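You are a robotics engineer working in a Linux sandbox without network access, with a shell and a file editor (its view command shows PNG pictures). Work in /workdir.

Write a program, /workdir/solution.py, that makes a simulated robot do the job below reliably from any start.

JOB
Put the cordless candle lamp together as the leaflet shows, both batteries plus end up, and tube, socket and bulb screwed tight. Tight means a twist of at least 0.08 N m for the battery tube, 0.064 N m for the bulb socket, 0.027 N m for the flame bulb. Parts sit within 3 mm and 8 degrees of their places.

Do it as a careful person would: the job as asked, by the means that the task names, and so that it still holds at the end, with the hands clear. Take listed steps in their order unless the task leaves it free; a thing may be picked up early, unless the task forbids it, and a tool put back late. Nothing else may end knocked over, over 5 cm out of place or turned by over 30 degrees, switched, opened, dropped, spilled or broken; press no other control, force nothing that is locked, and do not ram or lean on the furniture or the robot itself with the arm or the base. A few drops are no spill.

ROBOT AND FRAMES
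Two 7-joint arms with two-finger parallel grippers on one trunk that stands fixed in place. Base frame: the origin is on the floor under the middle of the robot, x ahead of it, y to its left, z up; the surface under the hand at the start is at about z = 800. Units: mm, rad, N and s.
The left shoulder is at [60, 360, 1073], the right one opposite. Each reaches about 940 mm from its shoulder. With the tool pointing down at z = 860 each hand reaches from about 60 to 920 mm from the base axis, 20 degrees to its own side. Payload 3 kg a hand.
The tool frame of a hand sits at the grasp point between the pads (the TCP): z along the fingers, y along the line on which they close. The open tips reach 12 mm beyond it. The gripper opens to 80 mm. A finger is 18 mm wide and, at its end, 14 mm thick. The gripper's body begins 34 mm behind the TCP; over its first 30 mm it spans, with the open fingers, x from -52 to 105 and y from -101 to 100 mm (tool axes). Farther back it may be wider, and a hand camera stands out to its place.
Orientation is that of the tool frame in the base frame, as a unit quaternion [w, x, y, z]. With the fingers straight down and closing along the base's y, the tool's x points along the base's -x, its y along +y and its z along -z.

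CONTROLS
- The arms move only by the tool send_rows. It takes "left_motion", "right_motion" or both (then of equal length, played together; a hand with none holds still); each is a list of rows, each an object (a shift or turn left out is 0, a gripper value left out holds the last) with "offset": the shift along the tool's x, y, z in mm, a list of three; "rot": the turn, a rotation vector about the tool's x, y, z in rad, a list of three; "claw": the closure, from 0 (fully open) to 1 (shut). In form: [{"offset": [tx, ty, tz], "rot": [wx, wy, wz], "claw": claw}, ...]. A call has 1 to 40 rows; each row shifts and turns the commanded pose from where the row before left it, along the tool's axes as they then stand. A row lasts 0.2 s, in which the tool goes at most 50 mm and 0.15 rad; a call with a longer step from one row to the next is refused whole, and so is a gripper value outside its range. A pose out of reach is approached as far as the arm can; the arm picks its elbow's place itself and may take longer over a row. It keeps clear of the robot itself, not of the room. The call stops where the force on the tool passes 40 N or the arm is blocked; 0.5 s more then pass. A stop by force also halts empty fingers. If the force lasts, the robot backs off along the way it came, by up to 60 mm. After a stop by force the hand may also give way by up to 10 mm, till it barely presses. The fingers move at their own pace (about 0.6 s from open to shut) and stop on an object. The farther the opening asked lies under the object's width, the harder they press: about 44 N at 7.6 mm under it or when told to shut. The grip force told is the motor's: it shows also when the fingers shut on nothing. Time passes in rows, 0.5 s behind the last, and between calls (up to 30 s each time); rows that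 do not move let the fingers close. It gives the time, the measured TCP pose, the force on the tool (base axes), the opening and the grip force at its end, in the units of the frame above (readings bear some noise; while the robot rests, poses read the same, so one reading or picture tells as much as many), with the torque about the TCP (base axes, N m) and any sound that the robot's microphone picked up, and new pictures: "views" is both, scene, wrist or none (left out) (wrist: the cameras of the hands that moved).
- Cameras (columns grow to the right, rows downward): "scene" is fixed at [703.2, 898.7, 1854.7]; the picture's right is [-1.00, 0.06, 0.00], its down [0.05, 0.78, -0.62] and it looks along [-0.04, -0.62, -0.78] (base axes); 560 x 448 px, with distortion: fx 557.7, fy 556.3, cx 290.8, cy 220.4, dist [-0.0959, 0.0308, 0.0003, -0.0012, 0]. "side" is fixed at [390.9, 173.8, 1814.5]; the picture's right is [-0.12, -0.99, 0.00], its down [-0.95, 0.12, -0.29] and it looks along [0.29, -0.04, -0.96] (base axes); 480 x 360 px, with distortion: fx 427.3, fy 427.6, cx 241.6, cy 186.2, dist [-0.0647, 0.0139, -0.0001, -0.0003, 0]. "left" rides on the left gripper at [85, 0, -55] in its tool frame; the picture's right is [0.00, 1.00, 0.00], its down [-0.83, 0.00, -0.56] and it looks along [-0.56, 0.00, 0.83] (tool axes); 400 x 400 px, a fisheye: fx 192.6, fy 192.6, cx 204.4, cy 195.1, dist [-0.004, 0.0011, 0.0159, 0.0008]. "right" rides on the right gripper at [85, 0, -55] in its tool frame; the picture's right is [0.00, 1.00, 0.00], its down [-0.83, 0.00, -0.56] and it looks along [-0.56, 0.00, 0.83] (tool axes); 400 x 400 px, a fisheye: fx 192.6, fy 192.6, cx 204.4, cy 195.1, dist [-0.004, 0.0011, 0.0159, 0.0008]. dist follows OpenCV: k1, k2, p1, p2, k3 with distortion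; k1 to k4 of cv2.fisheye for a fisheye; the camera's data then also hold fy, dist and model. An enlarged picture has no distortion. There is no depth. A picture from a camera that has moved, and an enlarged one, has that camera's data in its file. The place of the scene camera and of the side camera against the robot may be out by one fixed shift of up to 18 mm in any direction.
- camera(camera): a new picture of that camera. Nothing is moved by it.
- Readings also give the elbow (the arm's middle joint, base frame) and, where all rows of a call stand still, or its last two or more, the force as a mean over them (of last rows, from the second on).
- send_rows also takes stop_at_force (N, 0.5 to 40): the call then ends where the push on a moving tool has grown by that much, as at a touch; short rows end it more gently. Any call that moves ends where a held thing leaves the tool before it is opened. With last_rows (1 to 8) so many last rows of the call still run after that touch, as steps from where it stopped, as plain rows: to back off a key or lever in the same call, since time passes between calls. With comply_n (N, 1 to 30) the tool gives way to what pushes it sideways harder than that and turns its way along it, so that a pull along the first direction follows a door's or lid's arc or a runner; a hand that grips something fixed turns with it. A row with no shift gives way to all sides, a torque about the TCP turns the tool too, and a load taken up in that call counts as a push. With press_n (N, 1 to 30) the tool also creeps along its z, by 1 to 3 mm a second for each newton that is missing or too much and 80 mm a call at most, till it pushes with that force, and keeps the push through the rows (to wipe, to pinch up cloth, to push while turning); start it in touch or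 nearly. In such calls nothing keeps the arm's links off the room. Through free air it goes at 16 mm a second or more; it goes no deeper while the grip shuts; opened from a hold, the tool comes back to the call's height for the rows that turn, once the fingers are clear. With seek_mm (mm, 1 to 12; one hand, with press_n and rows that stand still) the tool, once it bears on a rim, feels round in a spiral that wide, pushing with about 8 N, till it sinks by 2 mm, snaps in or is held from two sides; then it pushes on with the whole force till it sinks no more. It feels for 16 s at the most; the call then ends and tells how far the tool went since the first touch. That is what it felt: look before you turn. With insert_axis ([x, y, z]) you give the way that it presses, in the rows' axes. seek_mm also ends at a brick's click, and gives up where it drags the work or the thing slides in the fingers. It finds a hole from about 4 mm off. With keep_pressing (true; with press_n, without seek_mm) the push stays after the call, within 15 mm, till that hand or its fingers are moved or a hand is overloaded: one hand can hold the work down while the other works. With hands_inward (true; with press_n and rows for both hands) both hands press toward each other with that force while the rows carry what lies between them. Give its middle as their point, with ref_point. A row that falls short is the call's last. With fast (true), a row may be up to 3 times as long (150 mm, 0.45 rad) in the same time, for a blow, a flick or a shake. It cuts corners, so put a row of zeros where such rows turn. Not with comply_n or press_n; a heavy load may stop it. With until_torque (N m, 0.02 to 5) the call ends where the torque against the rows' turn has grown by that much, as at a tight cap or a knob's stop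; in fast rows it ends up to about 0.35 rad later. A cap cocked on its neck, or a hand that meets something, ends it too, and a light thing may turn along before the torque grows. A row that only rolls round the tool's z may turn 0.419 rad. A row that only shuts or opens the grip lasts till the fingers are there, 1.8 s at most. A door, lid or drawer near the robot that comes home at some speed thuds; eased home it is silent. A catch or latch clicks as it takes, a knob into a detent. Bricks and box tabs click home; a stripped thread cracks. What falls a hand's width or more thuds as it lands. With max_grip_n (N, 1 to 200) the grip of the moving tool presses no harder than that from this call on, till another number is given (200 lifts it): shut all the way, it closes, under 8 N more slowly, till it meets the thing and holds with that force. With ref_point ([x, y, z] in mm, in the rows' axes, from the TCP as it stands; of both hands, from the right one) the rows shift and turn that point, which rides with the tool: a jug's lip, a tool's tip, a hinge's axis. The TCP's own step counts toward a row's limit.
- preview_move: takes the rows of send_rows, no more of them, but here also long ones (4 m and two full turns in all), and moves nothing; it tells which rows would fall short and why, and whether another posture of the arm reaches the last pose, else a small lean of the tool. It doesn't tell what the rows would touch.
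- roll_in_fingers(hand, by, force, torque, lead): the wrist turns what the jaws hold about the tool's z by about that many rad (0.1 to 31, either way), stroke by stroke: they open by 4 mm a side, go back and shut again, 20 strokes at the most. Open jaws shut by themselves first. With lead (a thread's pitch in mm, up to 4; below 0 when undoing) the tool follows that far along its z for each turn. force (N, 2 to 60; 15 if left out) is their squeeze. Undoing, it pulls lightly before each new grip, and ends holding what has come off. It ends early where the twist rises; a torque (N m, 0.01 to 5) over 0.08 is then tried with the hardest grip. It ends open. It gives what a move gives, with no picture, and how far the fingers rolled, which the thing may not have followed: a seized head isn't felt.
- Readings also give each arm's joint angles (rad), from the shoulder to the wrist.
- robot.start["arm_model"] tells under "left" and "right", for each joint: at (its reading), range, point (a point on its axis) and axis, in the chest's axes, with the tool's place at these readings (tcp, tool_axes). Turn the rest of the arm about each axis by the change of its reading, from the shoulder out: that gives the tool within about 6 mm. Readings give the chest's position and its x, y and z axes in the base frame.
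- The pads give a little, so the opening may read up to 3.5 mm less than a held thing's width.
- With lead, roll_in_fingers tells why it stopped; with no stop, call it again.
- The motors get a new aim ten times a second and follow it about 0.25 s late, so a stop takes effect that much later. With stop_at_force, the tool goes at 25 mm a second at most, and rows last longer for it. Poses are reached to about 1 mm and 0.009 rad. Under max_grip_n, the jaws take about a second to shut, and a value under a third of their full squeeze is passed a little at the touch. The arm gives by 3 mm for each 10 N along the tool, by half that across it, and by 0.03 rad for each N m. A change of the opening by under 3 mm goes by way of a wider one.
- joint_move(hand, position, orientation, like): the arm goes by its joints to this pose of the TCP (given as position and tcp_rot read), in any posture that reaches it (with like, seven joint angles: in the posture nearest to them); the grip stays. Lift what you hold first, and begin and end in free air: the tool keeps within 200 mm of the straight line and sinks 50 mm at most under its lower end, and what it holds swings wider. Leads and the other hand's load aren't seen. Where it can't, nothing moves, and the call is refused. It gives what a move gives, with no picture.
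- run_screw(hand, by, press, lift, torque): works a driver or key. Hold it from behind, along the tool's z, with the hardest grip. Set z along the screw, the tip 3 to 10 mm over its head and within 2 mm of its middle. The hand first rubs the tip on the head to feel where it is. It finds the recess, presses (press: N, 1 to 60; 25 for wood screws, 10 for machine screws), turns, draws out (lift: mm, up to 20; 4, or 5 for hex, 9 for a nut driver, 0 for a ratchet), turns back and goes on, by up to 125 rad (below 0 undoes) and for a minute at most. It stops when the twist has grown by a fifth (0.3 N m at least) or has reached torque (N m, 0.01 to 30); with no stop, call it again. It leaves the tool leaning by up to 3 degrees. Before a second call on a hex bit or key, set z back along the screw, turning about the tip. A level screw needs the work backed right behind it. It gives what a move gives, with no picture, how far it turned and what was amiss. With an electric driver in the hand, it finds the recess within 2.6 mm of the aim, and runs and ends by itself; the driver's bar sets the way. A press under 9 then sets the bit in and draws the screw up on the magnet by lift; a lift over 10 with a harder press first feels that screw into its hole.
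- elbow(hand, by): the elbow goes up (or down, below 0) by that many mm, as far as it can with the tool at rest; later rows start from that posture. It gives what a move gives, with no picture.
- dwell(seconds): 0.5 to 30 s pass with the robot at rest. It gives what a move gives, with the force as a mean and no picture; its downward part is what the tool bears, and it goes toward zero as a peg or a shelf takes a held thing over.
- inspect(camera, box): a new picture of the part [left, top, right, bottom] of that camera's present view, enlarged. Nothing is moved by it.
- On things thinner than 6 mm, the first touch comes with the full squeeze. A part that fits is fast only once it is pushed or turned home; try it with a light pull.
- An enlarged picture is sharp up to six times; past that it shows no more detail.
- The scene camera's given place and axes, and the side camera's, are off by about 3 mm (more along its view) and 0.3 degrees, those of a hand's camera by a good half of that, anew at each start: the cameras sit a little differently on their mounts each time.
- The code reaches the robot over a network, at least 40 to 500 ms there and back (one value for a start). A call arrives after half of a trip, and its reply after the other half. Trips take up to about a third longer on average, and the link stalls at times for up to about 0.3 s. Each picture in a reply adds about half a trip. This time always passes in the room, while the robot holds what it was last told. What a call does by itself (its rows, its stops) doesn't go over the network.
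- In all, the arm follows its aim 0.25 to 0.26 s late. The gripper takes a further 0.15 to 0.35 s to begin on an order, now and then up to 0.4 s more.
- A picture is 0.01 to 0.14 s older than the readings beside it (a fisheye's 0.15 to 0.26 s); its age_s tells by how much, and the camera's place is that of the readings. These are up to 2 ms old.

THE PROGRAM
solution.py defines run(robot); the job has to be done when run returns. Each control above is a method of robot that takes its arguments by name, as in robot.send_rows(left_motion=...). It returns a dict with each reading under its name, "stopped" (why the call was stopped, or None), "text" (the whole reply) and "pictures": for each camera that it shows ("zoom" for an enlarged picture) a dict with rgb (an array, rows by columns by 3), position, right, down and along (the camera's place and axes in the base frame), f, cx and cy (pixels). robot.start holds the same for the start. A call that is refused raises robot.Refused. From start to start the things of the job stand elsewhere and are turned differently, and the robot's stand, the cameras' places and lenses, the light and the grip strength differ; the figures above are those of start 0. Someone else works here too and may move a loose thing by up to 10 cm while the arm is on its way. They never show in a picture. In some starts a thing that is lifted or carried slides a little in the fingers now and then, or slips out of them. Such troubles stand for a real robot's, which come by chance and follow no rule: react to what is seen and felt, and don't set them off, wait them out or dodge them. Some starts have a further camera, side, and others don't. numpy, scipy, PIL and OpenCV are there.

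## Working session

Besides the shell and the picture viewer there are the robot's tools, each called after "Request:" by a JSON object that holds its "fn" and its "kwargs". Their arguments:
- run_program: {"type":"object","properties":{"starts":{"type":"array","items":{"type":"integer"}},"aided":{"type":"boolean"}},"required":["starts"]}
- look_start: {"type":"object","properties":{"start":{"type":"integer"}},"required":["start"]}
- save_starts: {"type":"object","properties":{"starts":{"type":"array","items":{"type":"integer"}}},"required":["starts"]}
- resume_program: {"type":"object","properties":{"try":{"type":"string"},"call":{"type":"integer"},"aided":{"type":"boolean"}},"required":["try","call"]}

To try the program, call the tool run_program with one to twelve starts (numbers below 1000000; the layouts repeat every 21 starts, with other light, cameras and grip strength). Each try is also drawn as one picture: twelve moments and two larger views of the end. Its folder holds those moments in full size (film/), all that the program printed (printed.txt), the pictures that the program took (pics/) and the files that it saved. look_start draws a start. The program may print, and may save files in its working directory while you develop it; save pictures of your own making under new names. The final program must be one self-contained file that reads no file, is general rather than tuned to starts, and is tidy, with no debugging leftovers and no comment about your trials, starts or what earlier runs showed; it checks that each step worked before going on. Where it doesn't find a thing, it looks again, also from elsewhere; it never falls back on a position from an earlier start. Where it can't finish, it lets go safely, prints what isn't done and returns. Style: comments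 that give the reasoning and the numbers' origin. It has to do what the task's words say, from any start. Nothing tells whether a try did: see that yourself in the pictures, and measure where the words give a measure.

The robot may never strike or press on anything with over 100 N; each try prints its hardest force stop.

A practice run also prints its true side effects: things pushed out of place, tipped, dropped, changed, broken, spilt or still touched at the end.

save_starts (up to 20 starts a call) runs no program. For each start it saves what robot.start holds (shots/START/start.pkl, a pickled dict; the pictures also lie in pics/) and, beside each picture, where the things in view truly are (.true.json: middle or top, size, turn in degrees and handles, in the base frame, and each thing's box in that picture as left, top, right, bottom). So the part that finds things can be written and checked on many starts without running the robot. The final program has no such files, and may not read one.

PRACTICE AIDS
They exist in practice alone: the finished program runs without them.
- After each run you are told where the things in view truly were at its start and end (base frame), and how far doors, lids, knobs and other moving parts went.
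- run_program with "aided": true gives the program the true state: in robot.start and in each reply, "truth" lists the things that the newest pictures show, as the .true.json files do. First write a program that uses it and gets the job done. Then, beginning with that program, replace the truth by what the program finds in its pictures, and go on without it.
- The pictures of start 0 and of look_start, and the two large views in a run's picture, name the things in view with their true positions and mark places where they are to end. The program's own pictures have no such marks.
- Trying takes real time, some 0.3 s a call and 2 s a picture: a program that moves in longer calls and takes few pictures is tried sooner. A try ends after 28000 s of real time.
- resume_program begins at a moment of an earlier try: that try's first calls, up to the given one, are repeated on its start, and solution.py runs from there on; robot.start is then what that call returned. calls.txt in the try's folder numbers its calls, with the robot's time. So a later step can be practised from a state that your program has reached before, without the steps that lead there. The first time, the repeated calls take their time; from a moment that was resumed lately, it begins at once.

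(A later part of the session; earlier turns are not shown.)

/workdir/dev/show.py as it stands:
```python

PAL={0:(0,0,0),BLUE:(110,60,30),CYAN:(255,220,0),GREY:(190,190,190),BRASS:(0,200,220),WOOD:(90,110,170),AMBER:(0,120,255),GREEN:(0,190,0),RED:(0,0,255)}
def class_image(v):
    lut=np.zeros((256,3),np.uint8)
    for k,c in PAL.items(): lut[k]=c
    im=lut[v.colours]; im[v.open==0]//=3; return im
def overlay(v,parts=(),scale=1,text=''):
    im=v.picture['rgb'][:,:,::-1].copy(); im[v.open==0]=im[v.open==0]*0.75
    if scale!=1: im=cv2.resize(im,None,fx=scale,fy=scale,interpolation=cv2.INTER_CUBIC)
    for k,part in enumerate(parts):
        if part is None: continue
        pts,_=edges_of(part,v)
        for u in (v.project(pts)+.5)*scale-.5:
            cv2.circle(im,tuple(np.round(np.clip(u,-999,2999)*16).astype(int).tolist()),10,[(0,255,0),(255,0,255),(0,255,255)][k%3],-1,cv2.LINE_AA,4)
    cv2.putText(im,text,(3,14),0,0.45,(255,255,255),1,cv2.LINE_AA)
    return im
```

```bash
cd /workdir; ls; wc -l src/* dev/*; cat mk.sh; ls runs | tail -30
```

```text
dev
mk.sh
pics
runs
shots
solution.py
src
start0
tmp
  214 src/0_head.py
  294 src/1_vision.py
  154 src/2_room.py
  304 src/3_hand.py
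  198 src/4_plan.py
  326 src/5_job.py
   64 dev/cal.py
   73 dev/debug.py
   16 dev/show.py
   23 dev/x1.py
   97 dev/xlib.py
 1763 total
#!/bin/sh
cd /workdir
if [ "$1" = final ]; then cat src/[0-9]*.py > solution.py; else cat src/[0-9]*.py dev/show.py dev/debug.py > solution.py; fi
python -m py_compile solution.py && python -m pyflakes solution.py 2>/dev/null | head; rm -rf __pycache__
015_start40
015_start43
015_start45
016_start0
016_start10
016_start2
016_start5
017_start0
017_start2
017_start5
018_start10
018_start15
018_start2
018_start5
018_start7
018_start9
019_start2
019_start7
020_start63
020_start64
020_start66
020_start67
020_start69
020_start71
020_start74
020_start75
020_start76
020_start77
020_start80
020_start81
```

```bash
cd /workdir; cat src/0_head.py src/1_vision.py
```

```text
"""Put the cordless candle lamp together in the order of its leaflet.

The hand cameras find the parts on the sideboard. Each part is gripped, measured in the
fingers, set on the lamp by touch, screwed tight where it has a thread, and then looked at.
All lengths are in mm, angles in rad, forces in N and torques in N m.
"""
import itertools
from dataclasses import dataclass, replace
from functools import cache, cached_property

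import cv2
import numpy as np
from scipy.spatial.transform import Rotation

TABLE = 800.0                      # height of the sideboard's top, from the task
UP = np.array([0.0, 0.0, 1.0])


class Trouble(Exception):
    """A step did not work out; the text says what was seen or felt."""


def unit(vector):
    return vector / np.maximum(np.linalg.norm(vector, axis=-1, keepdims=True), 1e-9)


def turn(rotation_vector):
    return Rotation.from_rotvec(rotation_vector).as_matrix()


def heading(angle):
    return np.stack([np.cos(angle), np.sin(angle), 0.0 * angle], -1)


def spokes(angles, sides):
    return np.stack([np.cos(angles), np.sin(angles)], -1) @ sides


def square_to(vectors, axes):
    """The unit vectors along what is left of these vectors without their share along the axes."""
    return unit(vectors - axes * np.sum(vectors * axes, -1, keepdims=True))


def grid(*axes):
    """All combinations of the given values, one to a row."""
    return np.stack(np.meshgrid(*axes, indexing="ij"), -1).reshape(-1, len(axes))


def span(reach, step):
    """Values from -reach to reach, zero among them, at most a step apart."""
    count = int(np.ceil(reach / step))
    return np.linspace(-reach, reach, 2 * count + 1)


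# ---------------------------------------------------------------------------------------------
# The parts
# ---------------------------------------------------------------------------------------------

# Colours are bits, so that a surface can allow several. Upright metal mirrors the blue top and
# the room, which takes it anywhere between brass, olive and grey.
BLUE, CYAN, GREY, BRASS, WOOD, AMBER, GREEN, RED = (1 << bit for bit in range(8))
METAL = BRASS | GREY | GREEN
GOLD = BRASS | GREEN               # the fringe of a highlight on brass
HOLLY = GREEN | RED | CYAN         # leaves, berries, and dark leaves against the top
ANY = 255


@dataclass(frozen=True)
class Kind:
    """A part's shape: all of them are round about one axis. Heights count from its lower end."""
    name: str
    outline: tuple      # (height, radius, colour of the stretch that ends here), bottom to top
    rims: tuple         # (height, radius) of the circles that show as sharp edges
    bore: float         # radius of the opening in its upper end
    mark: tuple         # (colour, height) of the patch by which it is spotted
    grip: float         # height at which the pads' middle takes it

    @property
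    def height(self):
        return self.outline[-1][0]

    @property
    def widest(self):
        return max(point[1] for point in self.outline)

    @property
    def width(self):
        return 2 * self.radius(self.grip)

    def radius(self, height):
        heights, radii, _ = zip(*self.outline)
        return np.interp(height, heights, radii, left=0.0, right=0.0)


# The sizes were measured on enlarged side views of the parts.
FOOT = Kind("foot",
            ((0, 47, METAL), (4, 47, METAL), (7, 43, GOLD), (16, 16, GOLD), (22, 12.5, GOLD),
             (27, 17, GOLD), (30, 17, GOLD), (30.1, 3.7, GOLD), (40, 3.7, GOLD)),
            ((4, 47), (30, 17), (40, 3.7)), 0.0, (BRASS, 10), 28.5)
TUBE = Kind("battery tube",
            ((0, 16, METAL), (13.9, 16, METAL), (14, 16, BRASS), (14.1, 9.5, BRASS), (120, 9.5, GREY)),
            ((0, 16), (14, 16), (120, 9.3), (120, 8)), 8.0, (BRASS, 14), 107)
BATTERY = Kind("battery",
               ((0, 6.3, CYAN), (1, 7.1, CYAN), (36, 7.1, CYAN), (48, 7.1, GREY), (48.9, 6.1, GREY), (49, 2.5, GREY),
                (50, 2.5, GREY)),
               ((1, 7.1), (36, 7.1), (48, 7.1), (50, 2.5)), 0.0, (CYAN, 16), 43)
SLEEVE = Kind("candle sleeve",
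              ((0, 12.5, RED), (96, 12.5, RED)),
              ((0, 12.5), (96, 12.5), (96, 10.5)), 10.5, (RED, 48), 84)
RING = Kind("holly ring",
            ((0, 26, HOLLY), (14.6, 26, HOLLY)),
            ((14.6, 26), (14.6, 13.45), (0, 13.45)), 13.45, (GREEN, 11), 10.5)
SOCKET = Kind("bulb socket",
              ((0, 13, METAL), (18, 13, METAL), (22, 9, BRASS)),
              ((0, 13), (18, 13), (22, 9), (22, 5.5)), 5.5, (BRASS, 20), 11)
BULB = Kind("flame bulb",
            ((0, 2.2, METAL), (3, 4.5, METAL), (12.5, 4.6, GREY), (20, 8.5, AMBER), (27, 10.5, AMBER),
             (34, 10, AMBER), (43, 7, AMBER), (52, 3.3, AMBER), (59, 0.4, AMBER)),
            ((3, 4.5), (12.5, 4.6)), 0.0, (AMBER, 32), 26.5)


@dataclass(frozen=True)
class Step:
    """A step of the leaflet. Heights are those of the part's lower end over the table."""
    kind: Kind
    seat: float             # in the finished lamp
    meets: float = 0.0      # level with the top of what is built so far
    enters: float = 0.0     # below this it has found its way on or in
    tight: float = 0.0      # the twist that the task asks for, if it has a thread


# The heights follow from the parts' sizes and from how deep they go into each other.
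STEPS = (Step(FOOT, 0), Step(TUBE, 30, 40, 37, 0.08), Step(BATTERY, 48, 150, 143), Step(BATTERY, 98, 150, 143),
         Step(SLEEVE, 44, 150, 143), Step(RING, 44, 150, 134), Step(SOCKET, 143, 150, 148, 0.064),
         Step(BULB, 154.5, 165, 162.5, 0.027))


@cache
def built(count):
    """The lamp after so many steps, as one shape: at each height, that of the widest part."""
    steps = STEPS[:count]
    levels = sorted({step.seat + point[0] for step in steps for point in step.kind.outline})
    outline = []
    for low, high in zip(levels, levels[1:]):
        middle = (low + high) / 2
        outer = max(steps, key=lambda step: step.kind.radius(middle - step.seat))
        colour = next(point[2] for point in outer.kind.outline if outer.seat + point[0] > middle)
        ledge = colour | (outline[-1][2] if outline else 0)
        outline += [(height, outer.kind.radius(height - outer.seat), tint)
                    for height, tint in ((low + 0.01, ledge), (high - 0.01, colour))]
    rims = [(step.seat + height, radius) for step in steps for height, radius in step.kind.rims]
    return replace(FOOT, name="lamp", outline=tuple(outline), rims=tuple(rims), bore=outer.kind.bore) if count > 1 else FOOT


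@dataclass(frozen=True, eq=False)
class Part:
    """A part in some pose: the middle of its lower end, and its axis toward the upper end."""
    kind: Kind
    base: np.ndarray
    axis: np.ndarray

    def at(self, height):
        return self.base + np.multiply.outer(height, self.axis)

    @property
    def middle(self):
        return self.at(self.kind.height / 2)

    @property
    def upright(self):
        return self.axis[2] > 0.98

    def shifted(self, shift):
        return replace(self, base=self.base + shift)

    def carried(self, position, rotation):
        """The same part, given in a tool's frame, in the frame in which the tool has this pose."""
        return Part(self.kind, position + rotation @ self.base, rotation @ self.axis)

    def seen_from(self, position, rotation):
        return Part(self.kind, (self.base - position) @ rotation, self.axis @ rotation)

    def sides(self, toward):
        """Two unit vectors square to the axis and to each other, the first facing `toward`."""
        first = square_to(toward, self.axis)
        return np.array([first, np.cross(self.axis, first)])

    @cached_property
    def any_sides(self):
        return self.sides(np.eye(3)[np.abs(self.axis).argmin()])

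    def circle(self, height, radius, count=20):
        return self.at(height) + radius * spokes(np.arange(count) * 2 * np.pi / count, self.any_sides)

    @cached_property
    def skin(self):
        """Points on the surface, about 9 mm apart: closer than the thinnest piece of a hand."""
        heights = np.union1d([point[0] for point in self.kind.outline], np.arange(0, self.kind.height, 9.0))
        return np.vstack([self.circle(height, radius, max(8, int(0.7 * radius)))
                          for height, radius in zip(heights, self.kind.radius(heights))])

    def contains(self, points, margin=0.0):
        height = (points - self.base) @ self.axis
        return np.linalg.norm(points - self.at(height), axis=-1) < self.kind.radius(height) + margin

    def blocks(self, points):
        """Whether these points lie well within the part's wall, not in its bore."""
        off_axis = np.linalg.norm(np.cross(points - self.base, self.axis), axis=-1)
        return self.contains(points, -0.3) & (off_axis > self.kind.bore + 0.3 * (self.kind.bore > 0))


def standing(kind, x, y, height=0.0):
    return Part(kind, np.array([x, y, TABLE + height]), UP)


# ---------------------------------------------------------------------------------------------
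# Pictures
# ---------------------------------------------------------------------------------------------

CAMERA_PLACE = np.array([85.0, 0.0, -55.0])     # in the tool frame, from the task
CAMERA_AXES = unit(np.array([[0.0, 1.0, 0.0], [-0.8268, 0.0, -0.5625], [-0.5625, 0.0, 0.8268]]))

# Each colour is a short line in the plane (log red/green, log blue/green), with a width. The
# plane's origin is the sideboard's blue, which takes out the camera's cast and the light; the
# lines were read off pixels of the parts themselves.
HUES = ((BLUE, (-0.03, 0.02), (0.03, -0.03), 0.07), (CYAN, (-0.30, 0.06), (-0.80, 0.15), 0.10),
        (GREY, (0.15, -0.17), (0.28, -0.38), 0.07), (BRASS, (0.36, -0.62), (0.50, -1.25), 0.06),
        (WOOD, (0.47, -0.58), (0.52, -0.64), 0.05), (AMBER, (0.57, -0.90), (0.62, -1.40), 0.05),
        (GREEN, (-0.30, -0.80), (-0.10, -0.50), 0.13), (GREEN, (-0.25, -0.75), (0.10, -0.70), 0.10),
        (RED, (1.20, -0.25), (2.40, -0.25), 0.25))
HUE_STEP, HUE_LIMIT = 0.02, 2.6


def hue_chart():
    """The colour of each cell of that plane: the nearest line's, counted in its widths."""
    steps = span(HUE_LIMIT, HUE_STEP)
    cells = grid(steps, steps)
    distances = []
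    for _, start, end, width in HUES:
        along = np.subtract(end, start)
        share = np.clip((cells - start) @ along / (along @ along), 0, 1)
        distances.append(np.linalg.norm(cells - start - np.outer(share, along), axis=1) / width)
    chart = np.array([hue[0] for hue in HUES], np.uint8)[np.argmin(distances, 0)]
    return np.where(np.min(distances, 0) < 3, chart, 0).astype(np.uint8).reshape(len(steps), -1)


HUE_CHART = hue_chart()


def table_colour(picture):
    """The median of the clearly blue pixels; the sideboard is the only large blue thing."""
    pixels = picture["rgb"].reshape(-1, 3) + 4.0
    blue = pixels[(pixels[:, 2] > 1.3 * pixels[:, 0]) & (pixels[:, 2] > 30)]
    if len(blue) < 0.03 * len(pixels):
        raise Trouble("the sideboard is not in view")
    return np.median(blue, axis=0)


class View:
    """A picture of a hand's camera, with the pose that the tool had when it was taken."""

    def __init__(self, picture, opening, offset=np.zeros(3), mount_error=np.zeros(3), balance=None):
        self.picture = picture
        self.rgb = picture["rgb"].astype(np.float32)
        self.size = np.array(self.rgb.shape[1::-1])
        self.axes = np.array([picture["right"], picture["down"], picture["along"]], float)
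        # The given place is the tool's pose with the nominal mount, but for a steady offset from
        # the arm's own readings; so it tells that pose too.
        self.tool_rotation = Rotation.from_matrix(self.axes.T @ CAMERA_AXES).as_matrix()
        self.tool_position = picture["position"] + offset - self.tool_rotation @ CAMERA_PLACE
        self.eye = self.tool_position + self.tool_rotation @ (CAMERA_PLACE + mount_error)
        self.centre = np.array([picture["cx"], picture["cy"]]) - 0.5    # pixels count from their middles here
        self.focal = np.array([picture["f"], picture.get("fy", picture["f"])])
        self.lens = picture["dist"] if picture.get("model") == "fisheye" else None
        self.open = self.past_hand(opening)
        self.colours = None if balance is None else self.classify(balance)
        self.slopes = {}

    def bent(self, angle):
        """How far from the centre, in focal lengths, a ray at this angle to the axis lands."""
        if self.lens is None:
            return np.tan(np.minimum(angle, 1.5))
        return angle * (1 + sum(k * np.minimum(angle, 1.3) ** (2 * n + 2) for n, k in enumerate(self.lens)))

    def project(self, points):
        local = (points - self.eye) @ self.axes.T
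        off = np.maximum(np.hypot(local[..., 0], local[..., 1]), 1e-9)
        scale = self.bent(np.arctan2(off, local[..., 2])) / off
        return self.centre + self.focal * local[..., :2] * scale[..., None]

    def on_level(self, pixels, z):
        """Where the rays of these pixels meet the level plane at height z."""
        flat = (pixels - self.centre) / self.focal
        angles = np.linspace(0, 1.4, 600)
        angle = np.interp(np.linalg.norm(flat, axis=-1, keepdims=True), self.bent(angles), angles)
        rays = np.concatenate([unit(flat) * np.sin(angle), np.cos(angle)], -1) @ self.axes
        return self.eye + rays * (z - self.eye[2]) / np.minimum(rays[..., 2:], -1e-3)

    def pixel_size(self, point):
        pair = self.project(np.array([point, point + self.axes[0]]))
        return 1 / np.linalg.norm(pair[1] - pair[0])

    def read(self, image, points):
        """The pixels of an image of this view at these points in space, 0 outside it."""
        pixels = np.round(self.project(points)).astype(int)
        inside = ((pixels >= 0) & (pixels < self.size)).all(-1)
        pixels = np.clip(pixels, 0, self.size - 1)
        return image[pixels[..., 1], pixels[..., 0]] * inside

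    def fill(self, image, points, value):
        """Paint the convex outline of some points."""
        pixels = np.clip(self.project(points), -4000, 4000)
        cv2.fillConvexPoly(image, cv2.convexHull(np.round(16 * pixels).astype(np.int32)), int(value), shift=4)

    def paint(self, image, part, value=None, swell=0.0):
        """Paint a part stretch by stretch, far end first, in its colours or with one value."""
        outline = part.kind.outline
        eye_height = (self.eye - part.base) @ part.axis
        stretches = sorted(zip(outline, outline[1:]), key=lambda ends: -abs(ends[0][0] + ends[1][0] - 2 * eye_height))
        for low, high in stretches:
            ends = np.vstack([part.circle(height, radius + swell) for height, radius, _ in (low, high)])
            self.fill(image, ends, high[2] if value is None else value)
        if value is None and part.kind.bore and not 0 < eye_height < part.kind.height:
            self.fill(image, part.circle(np.clip(eye_height, 0, part.kind.height), part.kind.bore), ANY)

    def past_hand(self, opening):
        """The mask of the pixels that show the room, not the hand or the lens's black rim."""
        mask = np.ones(self.rgb.shape[:2], np.uint8)
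        palm = [(22, 22, y, y + 20, -35, -35) for y in range(-110, 110, 20)]
        for box in [*finger_boxes(opening), *palm]:
            corners = grid(box[:2], box[2:4], box[4:])
            if box in palm:
                corners = np.vstack([corners, corners + (0, 0, -45)])
            self.fill(mask, self.tool_position + corners @ self.tool_rotation.T, 0)
        if self.lens is not None:
            mask[cv2.blur(self.rgb.max(2), (3, 3)) < 8] = 0
        return cv2.erode(mask, np.ones((3, 3), np.uint8))

    def hide(self, parts):
        """Leave out the pixels that these parts cover."""
        for part in parts:
            self.paint(self.open, part, 0, swell=1.5)

    def classify(self, balance):
        logs = np.log((cv2.GaussianBlur(self.rgb, (0, 0), 0.6) + 4) / balance)
        cells = np.clip((logs - logs[..., 1:2] + HUE_LIMIT) / HUE_STEP + 0.5, 0, len(HUE_CHART) - 1).astype(int)
        return HUE_CHART[cells[..., 0], cells[..., 2]]

    def edge_strength(self, points, directions, blur):
        """From 0 to 1, how clear an edge runs along these directions at the points (any number
        of sets of them). A step of 12 grey levels counts half, so faint edges have their say."""
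        blur = round(max(blur, 1.0), 1)
        if blur not in self.slopes:
            smooth = cv2.GaussianBlur(self.rgb, (0, 0), blur)
            across, down = (cv2.Sobel(smooth, cv2.CV_32F, x, 1 - x, scale=2.5 * blur / 8) for x in (1, 0))
            self.slopes[blur] = np.dstack([(across ** 2).mean(2), (across * down).mean(2), (down ** 2).mean(2)])
        pixels = self.project(points).astype(np.float32)
        middle = points[len(points) // 2]
        x, y = unit(self.project(middle + 0.1 * directions) - self.project(middle)).T
        xx, xy, yy = np.moveaxis(cv2.remap(self.slopes[blur], pixels, None, cv2.INTER_LINEAR), -1, 0)
        crossing = np.maximum(xx * y * y - 2 * xy * x * y + yy * x * x, 0)
        step = np.maximum(np.sqrt(crossing) - np.sqrt(np.maximum(xx + yy - crossing, 0)), 0)
        return step / (step + 12)


def edges_of(part, view, others=()):
    """Points and directions of the rims and flanks that the view sees of a part."""
    points, directions = [], []
    to_eye = view.eye - part.base
    eye_height, sides = to_eye @ part.axis, part.sides(to_eye)
    eye_distance = max(np.linalg.norm(view.eye - part.at(eye_height)), 1e-3)
    for height, radius in part.kind.rims:
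        angles = np.linspace(0, 2 * np.pi, int(np.clip(4 * radius, 16, 90)), endpoint=False)
        points.append(part.at(height) + radius * spokes(angles, sides))
        directions.append(spokes(angles + np.pi / 2, sides))
    for (low, low_radius, _), (high, high_radius, _) in zip(part.kind.outline, part.kind.outline[1:]):
        slope = (high_radius - low_radius) / (high - low)
        grazing = (low_radius + slope * (eye_height - low)) / eye_distance
        heights = np.arange(low + 1, high, 2.0)
        if abs(grazing) < 0.95 and len(heights):
            for spoke in spokes(np.arccos(grazing) * np.array([-1, 1]), sides):
                points.append(part.at(heights) + np.outer(part.kind.radius(heights), spoke))
                directions.append(np.tile(unit(part.axis + slope * spoke), (len(heights), 1)))
    points, directions = np.vstack(points), np.vstack(directions)
    sight_lines = points + np.multiply.outer(np.geomspace(0.7, 150, 70), unit(view.eye - points))
    seen = view.read(view.open, points) > 0
    for body in (part, *others):
        seen &= ~body.blocks(sight_lines).any(0)
    return points[seen], directions[seen]


def align(view, edges, reach, finest=0.2):
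    """Fit a model to the picture's edges by searching grids that get ever finer.

    edges(values) gives the model's points and directions, and how each value moves the points.
    Each value is searched as far as its reach. Returns the values and the mean edge strength.
    """
    reach = np.array(reach, float)
    values = np.zeros(len(reach))
    while True:
        points, directions, motions = edges(values)
        if len(points) < 12:
            return values, 0.0
        step = max(reach.max() / (12 if len(reach) < 3 else 6), finest / 2)
        trials = grid(*(span(one, step) for one in reach))
        blur = max(0.8 * step, finest) / view.pixel_size(points.mean(0))
        scores = view.edge_strength(points + np.tensordot(trials, motions, 1), directions, blur).mean(1)
        values = values + trials[scores.argmax()]
        if step <= finest / 2:
            return values, scores.max()
        reach = np.minimum(reach, 2 * step)


def sliding(points, directions):
    return np.array([np.tile(direction, (len(points), 1)) for direction in directions])


def fit_place(view, part, reach, others=(), above=0.0):
    """Shift a part over the table till its edges above some height fit best."""
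    level = np.eye(3)[:2]

    def edges(values):
        points, along = edges_of(part.shifted(values @ level), view, others)
        high = points[:, 2] >= TABLE + above
        return points[high], along[high], sliding(points[high], level)

    values, strength = align(view, edges, (reach, reach))
    return part.shifted(values @ level), strength


def fit_slide(view, part, reach, others=()):
    """Shift a part along its own axis till its edges fit best."""
    def edges(values):
        points, along = edges_of(part.shifted(values[0] * part.axis), view, others)
        return points, along, sliding(points, [part.axis])

    values, strength = align(view, edges, (reach,))
    return part.shifted(values[0] * part.axis), strength


def fit_swing(view, part, height, normal, reach, angle):
    """Shift a part along itself and swing it about `normal`, round the point at some height."""
    pivot, lever = part.at(height), max(height, part.kind.widest)

    def moved(values):
        swing = turn(normal * values[1] / lever)
        return Part(part.kind, pivot + swing @ (part.base - pivot + values[0] * part.axis), swing @ part.axis)

    def edges(values):
        points, along = edges_of(moved(values), view)
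        return points, along, np.array([*sliding(points, [moved(values).axis]), np.cross(normal, points - pivot) / lever])

    values, strength = align(view, edges, (reach, angle * lever))
    return moved(values), strength


def find_mount_error(view):
    """How far the camera sits from its nominal place, from the pads of the fully open hand.

    The lines are the pad's sharp borders in the tool frame, as the mean of many cameras has them.
    """
    lines = np.array([[(8.3, 50.1, -4.5), (8.3, 50.1, 6)], [(8.3, 41.5, 9.9), (8.3, 48.5, 9.9)],
                      [(7, 48.4, -6), (-7, 48.4, -6)], [(-8.3, 41.5, -6), (-8.3, 47, -6)],
                      [(-8.3, 40, -5), (-8.3, 40, -1)]])
    lines = np.vstack([lines, lines * (1, -1, 1)]) @ view.tool_rotation.T
    points = view.tool_position + np.linspace(lines[:, 0], lines[:, 1], 8).reshape(-1, 3)
    directions = np.tile(unit(lines[:, 1] - lines[:, 0]), (8, 1))
    axes = view.tool_rotation.T
    return align(view, lambda error: (points - error @ axes, directions, -sliding(points, axes)), (6, 6, 6), 0.1)


def likeness(part, view):
    """How well the picture's colours bear a part out, and how much of it the view could show.

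    The first is the share of its outline that has the right colour (a geometric mean, so that
    each of its colours has to be there), less the share of a 3 mm band around it that has the
    part's mark too: a patch of something larger is not the part.
    """
    corners = view.project(np.vstack([part.circle(height, part.kind.widest + 3, 8) for height in (0, part.kind.height)]))
    low, high = np.clip([corners.min(0) - 2, corners.max(0) + 3], 0, view.size).astype(int)
    shown = view.read(view.open, part.skin).mean()
    if shown < 0.15 or (high - low).min() < 3:
        return 0.0, 0.0
    window = np.s_[low[1]:high[1], low[0]:high[0]]
    canvas = np.zeros_like(view.open)
    view.paint(canvas, part)
    expected, colours, seen = canvas[window], view.colours[window], view.open[window] > 0
    width = 2 * int(np.clip(3 / view.pixel_size(part.middle), 2, 12)) + 1
    band = (cv2.dilate(expected, np.ones((width, width), np.uint8)) > 0) & (expected == 0) & seen
    hits, weights = [0.01], [1e-9]
    for colour in set(np.unique(expected[seen])) - {0, ANY}:
        patch = colours[(expected == colour) & seen]
        hits.append(max(np.mean(patch & colour > 0), 0.01))
        weights.append(np.sqrt(len(patch)))
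    spill = np.mean(colours[band] == part.kind.mark[0]) if band.any() else 0.0
    return np.exp(np.average(np.log(hits), weights=weights)) - spill, shown


def patches(view, colour, z):
    """Middles and areas of the picture's patches of one colour, taken to lie at height z."""
    mask = ((view.colours == colour) & (view.open > 0)).astype(np.uint8)
    mask = cv2.morphologyEx(mask, cv2.MORPH_CLOSE, np.ones((3, 3), np.uint8))
    _, _, stats, middles = cv2.connectedComponentsWithStats(mask)
    for pixels, middle in zip(stats[1:, cv2.CC_STAT_AREA], middles[1:]):
        if pixels >= 6:
            point = view.on_level(middle, z)
            yield point, pixels * view.pixel_size(point) ** 2
```

```bash
cd /workdir; cat src/2_room.py src/3_hand.py
```

```text
# ---------------------------------------------------------------------------------------------
# What stands where
# ---------------------------------------------------------------------------------------------

CELL = 2.0                                      # of the map of the table
MAP_X, MAP_Y = np.arange(400, 1150, CELL), np.arange(-800, 900, CELL)    # more than the arms reach
LEAFLET_WIDTH, LEAFLET_DEPTH = 420.0, 195.0     # an A3 sheet on an easel, measured
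LEAFLET_PROFILE = ((0, 130, 145, LEAFLET_DEPTH), (3, 267, 267, 30))      # depth against height
BLOCK_HEIGHT = 20.0
OTHER_HEIGHT = 100.0                            # allowed for things of unknown shape


class Room:
    """The sideboard's top and the things on it that have to stay as they are."""

    def __init__(self, views):
        self.cells = grid(MAP_X, MAP_Y, [TABLE]).reshape(len(MAP_X), len(MAP_Y), 3)
        seen = np.any([view.read(view.open, self.cells) for view in views], 0)
        blue = self.coloured(views, BLUE, 0) > 0
        top = max(self.regions(blue, 10), key=np.sum, default=None)
        if top is None:
            raise Trouble("the sideboard's top is not in view")
        rows, columns = top.sum(1), top.sum(0)
        self.front, self.back = MAP_X[rows > 0.15 * rows.max()][[0, -1]]
        self.right, self.left = MAP_Y[columns > 0.15 * columns.max()][[0, -1]]
        self.leaflet = self.find_leaflet(seen * (2.0 * blue - 1))
        self.points = self.leaflet_points()
        self.boxes = []
        # What else hides the top from all sides over more than 50 mm is the foot, told by its
        # brass, or the wooden block, or some other thing.
        covered = seen & ~blue & self.holds(self.cells, 4)
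        brass, wood = self.coloured(views, BRASS, 10), self.coloured(views, WOOD, BLOCK_HEIGHT)
        for region in self.regions(covered, 50):
            if brass[region].mean() < 0.4:
                outline = cv2.minAreaRect(self.cells[region][:, :2].astype(np.float32))
                self.add_box(outline, BLOCK_HEIGHT if wood[region].mean() > 0.4 else OTHER_HEIGHT)

    def coloured(self, views, colour, height):
        """For each cell, the share of the views with it in sight that show this colour there."""
        points = self.cells + height * UP
        votes = sum(view.read(view.open * (view.colours == colour), points).astype(float) for view in views)
        return votes / np.maximum(sum(view.read(view.open, points) for view in views), 1)

    @staticmethod
    def regions(mask, least_width):
        disc = cv2.getStructuringElement(cv2.MORPH_ELLIPSE, (int(least_width / CELL) | 1,) * 2)
        count, labels = cv2.connectedComponents(cv2.morphologyEx(mask.astype(np.uint8), cv2.MORPH_OPEN, disc))
        return [labels == label for label in range(1, count)]

    def find_leaflet(self, blueness):
        """The middle of the sheet's lower edge and the level direction in which it leans away.

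        That edge is a line of the sheet's width with bare top before it and beyond both ends.
        """
        offsets = span(LEAFLET_WIDTH / 2 + 30, CELL)
        offsets = grid(offsets, offsets).reshape(len(offsets), -1, 2)
        best = (0.6, None)
        for angle in span(0.8, 0.02):
            away = heading(angle)
            depth, along = offsets @ away[:2], np.abs(offsets @ (-away[1], away[0]))
            before = (depth < 0) & (depth > -12) & (along < LEAFLET_WIDTH / 2)
            behind = (depth > 0) & (depth < 12) & (along < LEAFLET_WIDTH / 2)
            beyond = (depth > 0) & (depth < 12) & (np.abs(along - LEAFLET_WIDTH / 2 - 12) < 12)
            pattern = 0.4 * before / before.sum() - 0.4 * behind / behind.sum() + 0.2 * beyond / beyond.sum()
            scores = cv2.filter2D(blueness, -1, pattern) * (self.cells[..., 0] < self.back - 100)
            if scores.max() > best[0]:
                best = (scores.max(), (self.cells.reshape(-1, 3)[scores.argmax()], away))
        return best[1]

    def leaflet_points(self):
        if self.leaflet is None:
            return np.zeros((0, 3))
        middle, away = self.leaflet
        depth, along, height = grid(np.arange(0, LEAFLET_DEPTH, 6), span(LEAFLET_WIDTH / 2 + 3, 14), [0]).T
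        height = np.interp(depth, *LEAFLET_PROFILE)
        ends = np.abs(along) > LEAFLET_WIDTH / 2
        sheet = middle + np.outer(depth, away) + np.outer(along, np.cross(UP, away)) + np.outer(height, UP)
        flanks = (sheet[ends] - np.multiply.outer(np.arange(14, 270, 14), UP)[:, None]).reshape(-1, 3)
        return np.vstack([sheet, flanks[flanks[:, 2] > TABLE]])

    def add_box(self, outline, height):
        (x, y), size, degrees = outline
        middle, half, axes = np.array([x, y, TABLE]), np.add(size, 2) / 2, turn(np.radians(degrees) * UP)
        local = grid(span(half[0], 10), span(half[1], 10), np.arange(height, 0, -14))
        outer = (np.abs(local[:, :2]) > half - 1).any(1) | (local[:, 2] == height)
        self.points = np.vstack([self.points, middle + local[outer] @ axes.T])
        self.boxes.append((middle, half, axes))

    def holds(self, points, margin=0.0):
        """Whether these points lie over the bare top, with a margin to its edges and to what
        stands on it. Behind the leaflet does not count."""
        x, y = points[..., 0], points[..., 1]
        inside = np.min([x - self.front, self.back - x, y - self.right, self.left - y], 0) > margin
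        if self.leaflet is not None:
            middle, away = self.leaflet
            beside = np.abs((points - middle) @ np.cross(UP, away)) - LEAFLET_WIDTH / 2
            inside &= np.maximum(beside, (middle - points) @ away) > margin
        for middle, half, axes in self.boxes:
            inside &= (np.abs((points - middle) @ axes[:, :2]) - half).max(-1) > margin
        return inside

    def hide_leaflet(self, view):
        """Leave out the sheet's pixels: its drawings have the colours of the parts."""
        if self.leaflet is not None:
            middle, away = self.leaflet
            top = LEAFLET_PROFILE[0][1] * away + LEAFLET_PROFILE[1][1] * UP
            corners = grid(span(LEAFLET_WIDTH / 2, 21), np.linspace(0, 1, 9))
            corners = (middle + np.outer(corners[:, 0], np.cross(UP, away)) + np.outer(corners[:, 1], top)).reshape(-1, 9, 3)
            for row, column in itertools.product(range(len(corners) - 1), range(8)):
                view.fill(view.open, corners[row:row + 2, column:column + 2].reshape(-1, 3), 0)


def backing(part, views):
    """The part's likeness over the views, each counting by how much of it they could show."""
    scores, shown = np.transpose([likeness(part, view) for view in views])
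    return scores @ shown / max(shown.sum(), 0.6)


def settle(part, views):
    """Move a guess about on the table till the views back it best."""
    score = backing(part, views)
    for step in (6.0, 3.0, 1.5):
        for _ in range(4):
            trials = [part.shifted(step * heading(quarter * np.pi / 2)) for quarter in range(4)]
            scores = [backing(trial, views) for trial in trials]
            if max(scores) <= score:
                break
            score, part = max(scores), trials[np.argmax(scores)]
    return score, part


def apart(one, other):
    """Whether two parts could both be where they are thought to be."""
    return not (one.contains(other.at(np.linspace(1, other.kind.height - 1, 9)), other.kind.radius(5)).any()
                or other.contains(one.at(np.linspace(1, one.kind.height - 1, 9)), one.kind.radius(5)).any())


def spot(kind, views, room, others):
    """The best backed pose, with its score, for a part of this kind that is none of the others."""
    colour, height = kind.mark
    places = []
    for view in views:
        for point, area in patches(view, colour, TABLE + height):
            if area > 0.25 * kind.widest ** 2 and room.holds(point, -10):
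                if all(np.linalg.norm(point - place) > 5 for place in places):
                    places.append(point)
    guesses = [standing(kind, *place[:2]) for place in places]
    guesses = [guess for guess in guesses if all(apart(guess, other) for other in others)]
    guesses.sort(key=lambda guess: -backing(guess, views))
    found = [settle(guess, views) for guess in guesses[:3]]
    found = [(score, part) for score, part in found if all(apart(part, other) for other in others)]
    return max(found, key=lambda pair: pair[0], default=(0.0, None))


# ---------------------------------------------------------------------------------------------
# The hand's shape and the arm's reach
# ---------------------------------------------------------------------------------------------
# A pose is six numbers: the TCP, the tool's lean from straight down as a level rotation vector,
# and its yaw. The yaw is not wrapped, so it also tells which way round the wrist is wound.

PAD = 3.0           # the grooves in the pads cross this far beyond the TCP
FULL_OPEN = 80.0
# As (x, x, y, y, z, z) in the tool frame, from the task and side views of a hand: the palm, the
# box on its back, the camera, the camera's bracket, the wrist and the lug on the wrist.
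HAND_BOXES = ((-21, 21, -103, 103, -130, -34), (-54, -21, -19, 19, -86, -43), (74, 111, -24, 24, -86, -48),
              (21, 80, -24, 24, -102, -68), (-45, 45, -45, 45, -300, -103), (-62, 0, -92, 0, -160, -110))
UPPER_ARM, FOREARM = 326.6, 392.8       # from the joints' places in the arm model
WRIST_DROP, WRIST_OFFSET = 207.0, 88.0
FOREARM_KINK = 0.21                     # between the forearm's joint axis and its line
FOREARM_RADIUS = 66.0
WIND = (-1.75, 3.3)                     # the last joint's range, less a third of a rad at each end


def finger_boxes(opening):
    """Tip and shank of both fingers, in the same form."""
    inner = opening / 2
    return [(-x, x, *sorted((side * (inner + near), side * (inner + far))), back, front)
            for side in (-1, 1) for x, near, far, back, front in ((10, 0, 15, -7, 12), (13, 8, 27, -36, -7))]


def rotation_of(poses):
    poses = np.asarray(poses)
    return turn(poses[..., [3, 4, 5]] * (1, 1, 0)) @ turn(poses[..., [3, 4, 5]] * UP) * (-1, 1, -1)


def poses_for(point, local, yaws, tilts):
    """Poses with these yaws, tilted about the tool's y, that put a point of the tool on `point`."""
    yaws, tilts = np.broadcast_arrays(yaws, tilts)
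    poses = np.stack([0 * yaws, 0 * yaws, 0 * yaws, tilts * np.sin(yaws), -tilts * np.cos(yaws), yaws], -1)
    poses[..., :3] = point - rotation_of(poses) @ local
    return poses


def tilt_of(held):
    """The tilt of the tool with which a part in the fingers stands upright."""
    return np.arctan2(-held.axis[0], -held.axis[2])


def shifted(poses, shifts):
    return poses + shifts @ np.eye(3, 6)


def raised(poses, by):
    return shifted(poses, np.multiply.outer(by, UP))


def between(start, end, pace):
    """Poses from one to another; pace(gone, left) gives the length of each step. The steps also
    keep under the 0.15 rad that a row may turn."""
    length = max(np.linalg.norm(end[:3] - start[:3]), 1e-6)
    angle = np.linalg.norm(end[3:5] - start[3:5]) + abs(end[5] - start[5])
    longest = 0.135 * length / max(angle, 1e-9)
    gone = [0.0]
    while gone[-1] < length:
        gone.append(min(gone[-1] + min(pace(gone[-1], length - gone[-1]), longest), length))
    return start + np.outer(np.array(gone[1:]) / length, end - start)


def line(start, end):
    """A straight way that starts gently and ends in short rows, which are met more exactly."""
    return between(start, end, lambda gone, left: min(45, 8 + gone, 1 + 0.6 * left))


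class Reach:
    """What poses an arm can take, by a plain model with the elbow up."""

    def __init__(self, shoulder, sign):
        self.shoulder = shoulder
        self.sign = sign        # the arms mirror each other: +1 right, -1 left

    def wrist(self, poses):
        tool = rotation_of(poses)[..., 2]
        flange = poses[..., :3] - WRIST_DROP * tool
        return flange - WRIST_OFFSET * square_to(flange - self.shoulder, tool)

    def spare(self, poses):
        """How much farther the arm could stretch."""
        return UPPER_ARM + FOREARM - np.linalg.norm(self.wrist(poses) - self.shoulder, axis=-1)

    def forearm(self, poses):
        """Unit vectors along the forearm and square to it, downward."""
        line = self.wrist(poses) - self.shoulder
        length = np.linalg.norm(line, axis=-1, keepdims=True)
        cosine = (length ** 2 + FOREARM ** 2 - UPPER_ARM ** 2) / (2 * length * FOREARM)
        dip = np.arccos(np.clip(cosine, -1, 1)) + FOREARM_KINK
        along = np.cos(dip) * line / length + np.sin(dip) * square_to(-UP, line / length)
        return along, square_to(-line, along)

    def wind(self, poses):
        """How far the last joint is wound; screwing a part on lowers the yaw."""
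        outward = square_to(self.forearm(poses)[0], rotation_of(poses)[..., 2])
        outward = np.einsum("...i,...ij->...j", outward, turn(poses[..., 3:] * (1, 1, 0)))
        return self.sign * (poses[..., 5] - np.arctan2(outward[..., 1], outward[..., 0]))

    def allows(self, poses, spare=4.0):
        """Also keeps the tool below the forearm's line or well beside it: the wrist bends little
        upward, and has to spin to get past that line."""
        along, below = self.forearm(poses)
        tool = rotation_of(poses)[..., 2]
        bend, swing = np.sum(tool * below, -1), np.abs(np.sum(tool * np.cross(along, below), -1))
        wind = self.wind(poses)
        return ((self.spare(poses) > spare) & ((bend > 0.06) | ((swing > 0.35) & (bend > -0.1)))
                & (wind > WIND[0] - 0.05) & (wind < WIND[1] + 0.05))

    def pulled_in(self, poses, spare=4.0):
        """The same poses, but drawn toward the shoulder where they are out of reach."""
        for _ in range(3):
            inward = unit((self.shoulder - poses[..., :3]) * (1, 1, 0))
            poses = shifted(poses, inward * np.maximum(spare - self.spare(poses), 0)[..., None])
        return poses

    def bearing(self, point):
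        return np.arctan2(point[1] - self.shoulder[1], point[0] - self.shoulder[0])

    def yaws(self, point, step=0.17):
        """The yaws that the hand can take over a point, from one end of its wind to the other."""
        return self.bearing(point) + self.sign * np.linspace(*WIND, int(np.ptp(WIND) / step) + 1)

    def clearance(self, poses, opening, points, room, held=None):
        """For each pose, the least distance of the hand, the forearm and a held part from these
        points, from the wall and, but for the fingers, from the table."""
        poses = np.atleast_2d(poses)
        rotations, wrists = rotation_of(poses), self.wrist(poses)
        corners = np.vstack([grid(box[:2], box[2:4], box[4:]) for box in HAND_BOXES])
        corners = poses[:, None, :3] + corners @ rotations.transpose(0, 2, 1)
        least = np.min([room.back - corners[..., 0].max(1), corners[..., 2].min(1) - TABLE,
                        wrists[:, 2] - FOREARM_RADIUS - TABLE], 0)
        if len(points) == 0:
            return least
        backward = unit(self.shoulder - wrists)
        offsets = (points - wrists[:, None]).astype(np.float32)
        along = np.clip(np.einsum("kni,ki->kn", offsets, backward), -30, 300)
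        gaps = np.linalg.norm(offsets - along[..., None] * backward[:, None], axis=-1)
        least = np.minimum(least, gaps.min(1) - FOREARM_RADIUS)
        return np.minimum(least, hand_gaps(poses, opening, points, held))


def hand_gaps(poses, opening, points, held=None):
    """For each pose, the least distance of these points from the hand and what it holds."""
    offsets = points - poses[:, None, :3]
    near = (np.linalg.norm(offsets, axis=-1) < 280).any(0)
    local = (offsets[:, near] @ rotation_of(poses)).astype(np.float32)
    gaps = []
    for box in np.array([*HAND_BOXES, *finger_boxes(opening)], np.float32):
        outside = np.maximum(np.maximum(box[::2] - local, local - box[1::2]), 0)
        gaps.append(np.sqrt(np.einsum("kni,kni->kn", outside, outside)))
    if held is not None:
        height = (local - held.base) @ held.axis
        beside = np.linalg.norm(local - held.at(height), axis=-1) - held.kind.widest
        gaps.append(np.hypot(np.maximum(beside, 0), np.maximum(np.maximum(-height, height - held.kind.height), 0)))
    return np.min(gaps, axis=(0, 2), initial=100.0)


def lowest_point(pose, held):
    """How far the hand, with what it holds, reaches below the TCP."""
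    points = [grid(box[:2], box[2:4], box[4:]) for box in (*HAND_BOXES, *finger_boxes(FULL_OPEN))]
    return -(np.vstack(points if held is None else [*points, held.skin]) @ rotation_of(pose)[2]).min()


class Arm:
    """One arm: its moves, its grip and its camera."""

    def __init__(self, robot, side):
        self.robot, self.side = robot, side
        start = robot.start
        shoulder = np.array(start["arm_model"][side]["point"][0]) @ start["chest axes"] + start["chest position"]
        self.reach = Reach(shoulder, 1 if side == "right" else -1)
        self.held = None            # the part in the fingers, in the tool frame
        self.take_readings(start)
        self.aim = self.pose        # rows add to the commanded pose, which is not told
        self.lens = start["pictures"][side]
        self.offset = self.pose[:3] - View(self.lens, self.opening).tool_position
        self.mount_error = self.balance = None

    def take_readings(self, reply):
        w, x, y, z = reply[f"{self.side}_tcp_rot"]
        rotation = Rotation.from_quat([x, y, z, w]).as_matrix()
        lean = unit(np.cross(-UP, rotation[:, 2])) * np.arccos(np.clip(-rotation[2, 2], -1, 1))
        across = turn(-lean) @ rotation[:, 1]
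        self.pose = np.array([*reply[f"{self.side}_position"], *lean[:2], np.arctan2(-across[0], across[1])])
        wind = -reply[f"{self.side}_joint angles"][6]
        self.pose[5] += 2 * np.pi * np.round(self.reach.sign * (wind - self.reach.wind(self.pose)) / (2 * np.pi))
        self.opening = reply[f"{self.side}_grip_width"]
        self.force = np.array(reply[f"{self.side}_force"])
        self.torque = np.array(reply[f"{self.side}_ft_torque"])

    def rows_to(self, poses):
        poses = np.vstack([self.aim, poses])
        rotations = rotation_of(poses)
        shifts = np.einsum("ni,nij->nj", np.diff(poses[:, :3], axis=0), rotations[:-1])
        turns = Rotation.from_matrix(rotations[:-1].transpose(0, 2, 1) @ rotations[1:]).as_rotvec()
        return [{"offset": shift.tolist(), "rot": rot.tolist()} for shift, rot in zip(shifts, turns)]

    def send(self, rows, **options):
        reply = self.robot.send_rows(**{f"{self.side}_motion": rows}, **options)
        self.take_readings(reply)
        if self.held is not None and self.opening < 0.3 * self.held.kind.width:
            name, self.held, self.aim = self.held.kind.name, None, self.pose
            raise Trouble(f"the {name} left the fingers")
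        return reply

    def can_follow(self, poses):
        """Ask the robot itself. A third of the poses tell as much as all."""
        poses = poses[::-1][::max(3, len(poses) // 39 + 1)][::-1]
        reply = self.robot.preview_move(**{f"{self.side}_motion": self.rows_to(poses)})
        return "row" not in str(reply.get(f"{self.side} hand would fall short"))

    def follow(self, poses, opening=None, **options):
        """Go through these poses, a row each. Returns the last reply."""
        for first in range(0, len(poses), 39):
            chunk = poses[first:first + 39]
            last = first + 39 >= len(poses)
            rows = self.rows_to(chunk) + [{}] * last
            if opening is not None:
                rows[0]["claw"] = 1 - opening / FULL_OPEN
            reply = self.send(rows, **{name: value for name, value in options.items() if last or name != "views"})
            if reply["stopped"] or "press_n" in options:
                self.aim = self.pose
                break
            # A pose is met to about 1 mm. Within that, the reading and the sum of the rows are
            # both fair guesses of the commanded pose; beyond it, only the reading is.
            miss = self.pose - chunk[-1]
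            astray = np.linalg.norm(miss[:3]) > 3 or np.abs(miss[3:]).max() > 0.015
            self.aim = chunk[-1] + miss * last * (1.0 if astray else 0.4)
        return reply

    def go(self, poses, **options):
        """Follow a way through free air, and make sure of its end."""
        goal = poses[-1]
        for _ in range(3):
            reply = self.follow(poses, **options)
            if reply["stopped"]:
                raise Trouble(f"the {self.side} arm was stopped: {reply['stopped']}")
            miss = self.pose - goal
            if np.linalg.norm(miss[:3]) < 3 and np.abs(miss[3:]).max() < 0.015:
                return reply
            if np.linalg.norm(miss[:3]) > 25:
                break
            poses = line(self.aim, goal)
        raise Trouble(f"the {self.side} arm fell {np.linalg.norm(miss[:3]):.0f} mm short")

    def move(self, goal, **options):
        return self.go(line(self.aim, goal), **options)

    def roll(self, yaw, pace=0.41, press=None, torque=None):
        """Turn the upright tool about its z, which rows may do by 0.419 rad. Tells whether the
        torque grew by so much."""
        count = max(int(np.ceil(abs(self.aim[5] - yaw) / pace)), 1)
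        rows = [{"rot": [0, 0, (self.aim[5] - yaw) / count]}] * count
        if press is None:
            reply = self.send([{"offset": [0, 0, self.aim[2] - self.pose[2]]}, *rows, {}])
        else:
            reply = self.send(rows + [{}], press_n=press, until_torque=torque)
        # A press leaves the commanded pose deeper than the real one, by 0.6 mm for each N.
        self.aim = self.pose if reply["stopped"] else raised(self.pose, -0.6 * (press or 0))
        return "torque" in (reply["stopped"] or "")

    def feel(self, goal, pace, force):
        """Go straight at `pace` mm a row till the push grows by `force`; tells if it did."""
        return bool(self.follow(between(self.aim, goal, lambda gone, left: pace), stop_at_force=force)["stopped"])

    def shut(self, force):
        self.send([{"claw": 1.0}], max_grip_n=force)

    def open(self, opening):
        self.held = None
        self.send([{"claw": 1 - min(opening, FULL_OPEN) / FULL_OPEN}], max_grip_n=200)

    def holding(self, pose=None):
        """The held part in the base frame."""
        pose = self.pose if pose is None else pose
        return self.held.carried(pose[:3], rotation_of(pose))

    def calibrate(self, picture):
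        error, strength = find_mount_error(View(picture, self.opening))
        if strength < 0.6:
            raise Trouble(f"the {self.side} camera does not show its fingers")
        self.mount_error, self.balance = error, table_colour(picture)

    def view(self, picture):
        return View(picture, self.opening, self.offset, self.mount_error, self.balance)

    def zoom(self, box):
        return self.view(self.robot.inspect(camera=self.side, box=box)["pictures"]["zoom"])

    def look_at(self, points, margin=10.0):
        """An enlarged picture with these points in it, and a margin in mm around them."""
        rotation = rotation_of(self.pose)
        right, down, along = CAMERA_AXES @ rotation.T
        place = self.pose[:3] + rotation @ CAMERA_PLACE
        wide = View({**self.lens, "position": place, "right": right, "down": down, "along": along}, self.opening)
        pixels = wide.project(points)
        side = np.ptp(pixels, axis=0).max() + 2 * margin / wide.pixel_size(points.mean(0))
        side = np.clip(side, wide.size[0] / 6, 0.6 * wide.size[0])      # sharp up to six times
        corner = np.clip((pixels.min(0) + pixels.max(0) - side) / 2, 0, wide.size - side)
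        return self.zoom([int(value) for value in (*corner, *(corner + side))])
```

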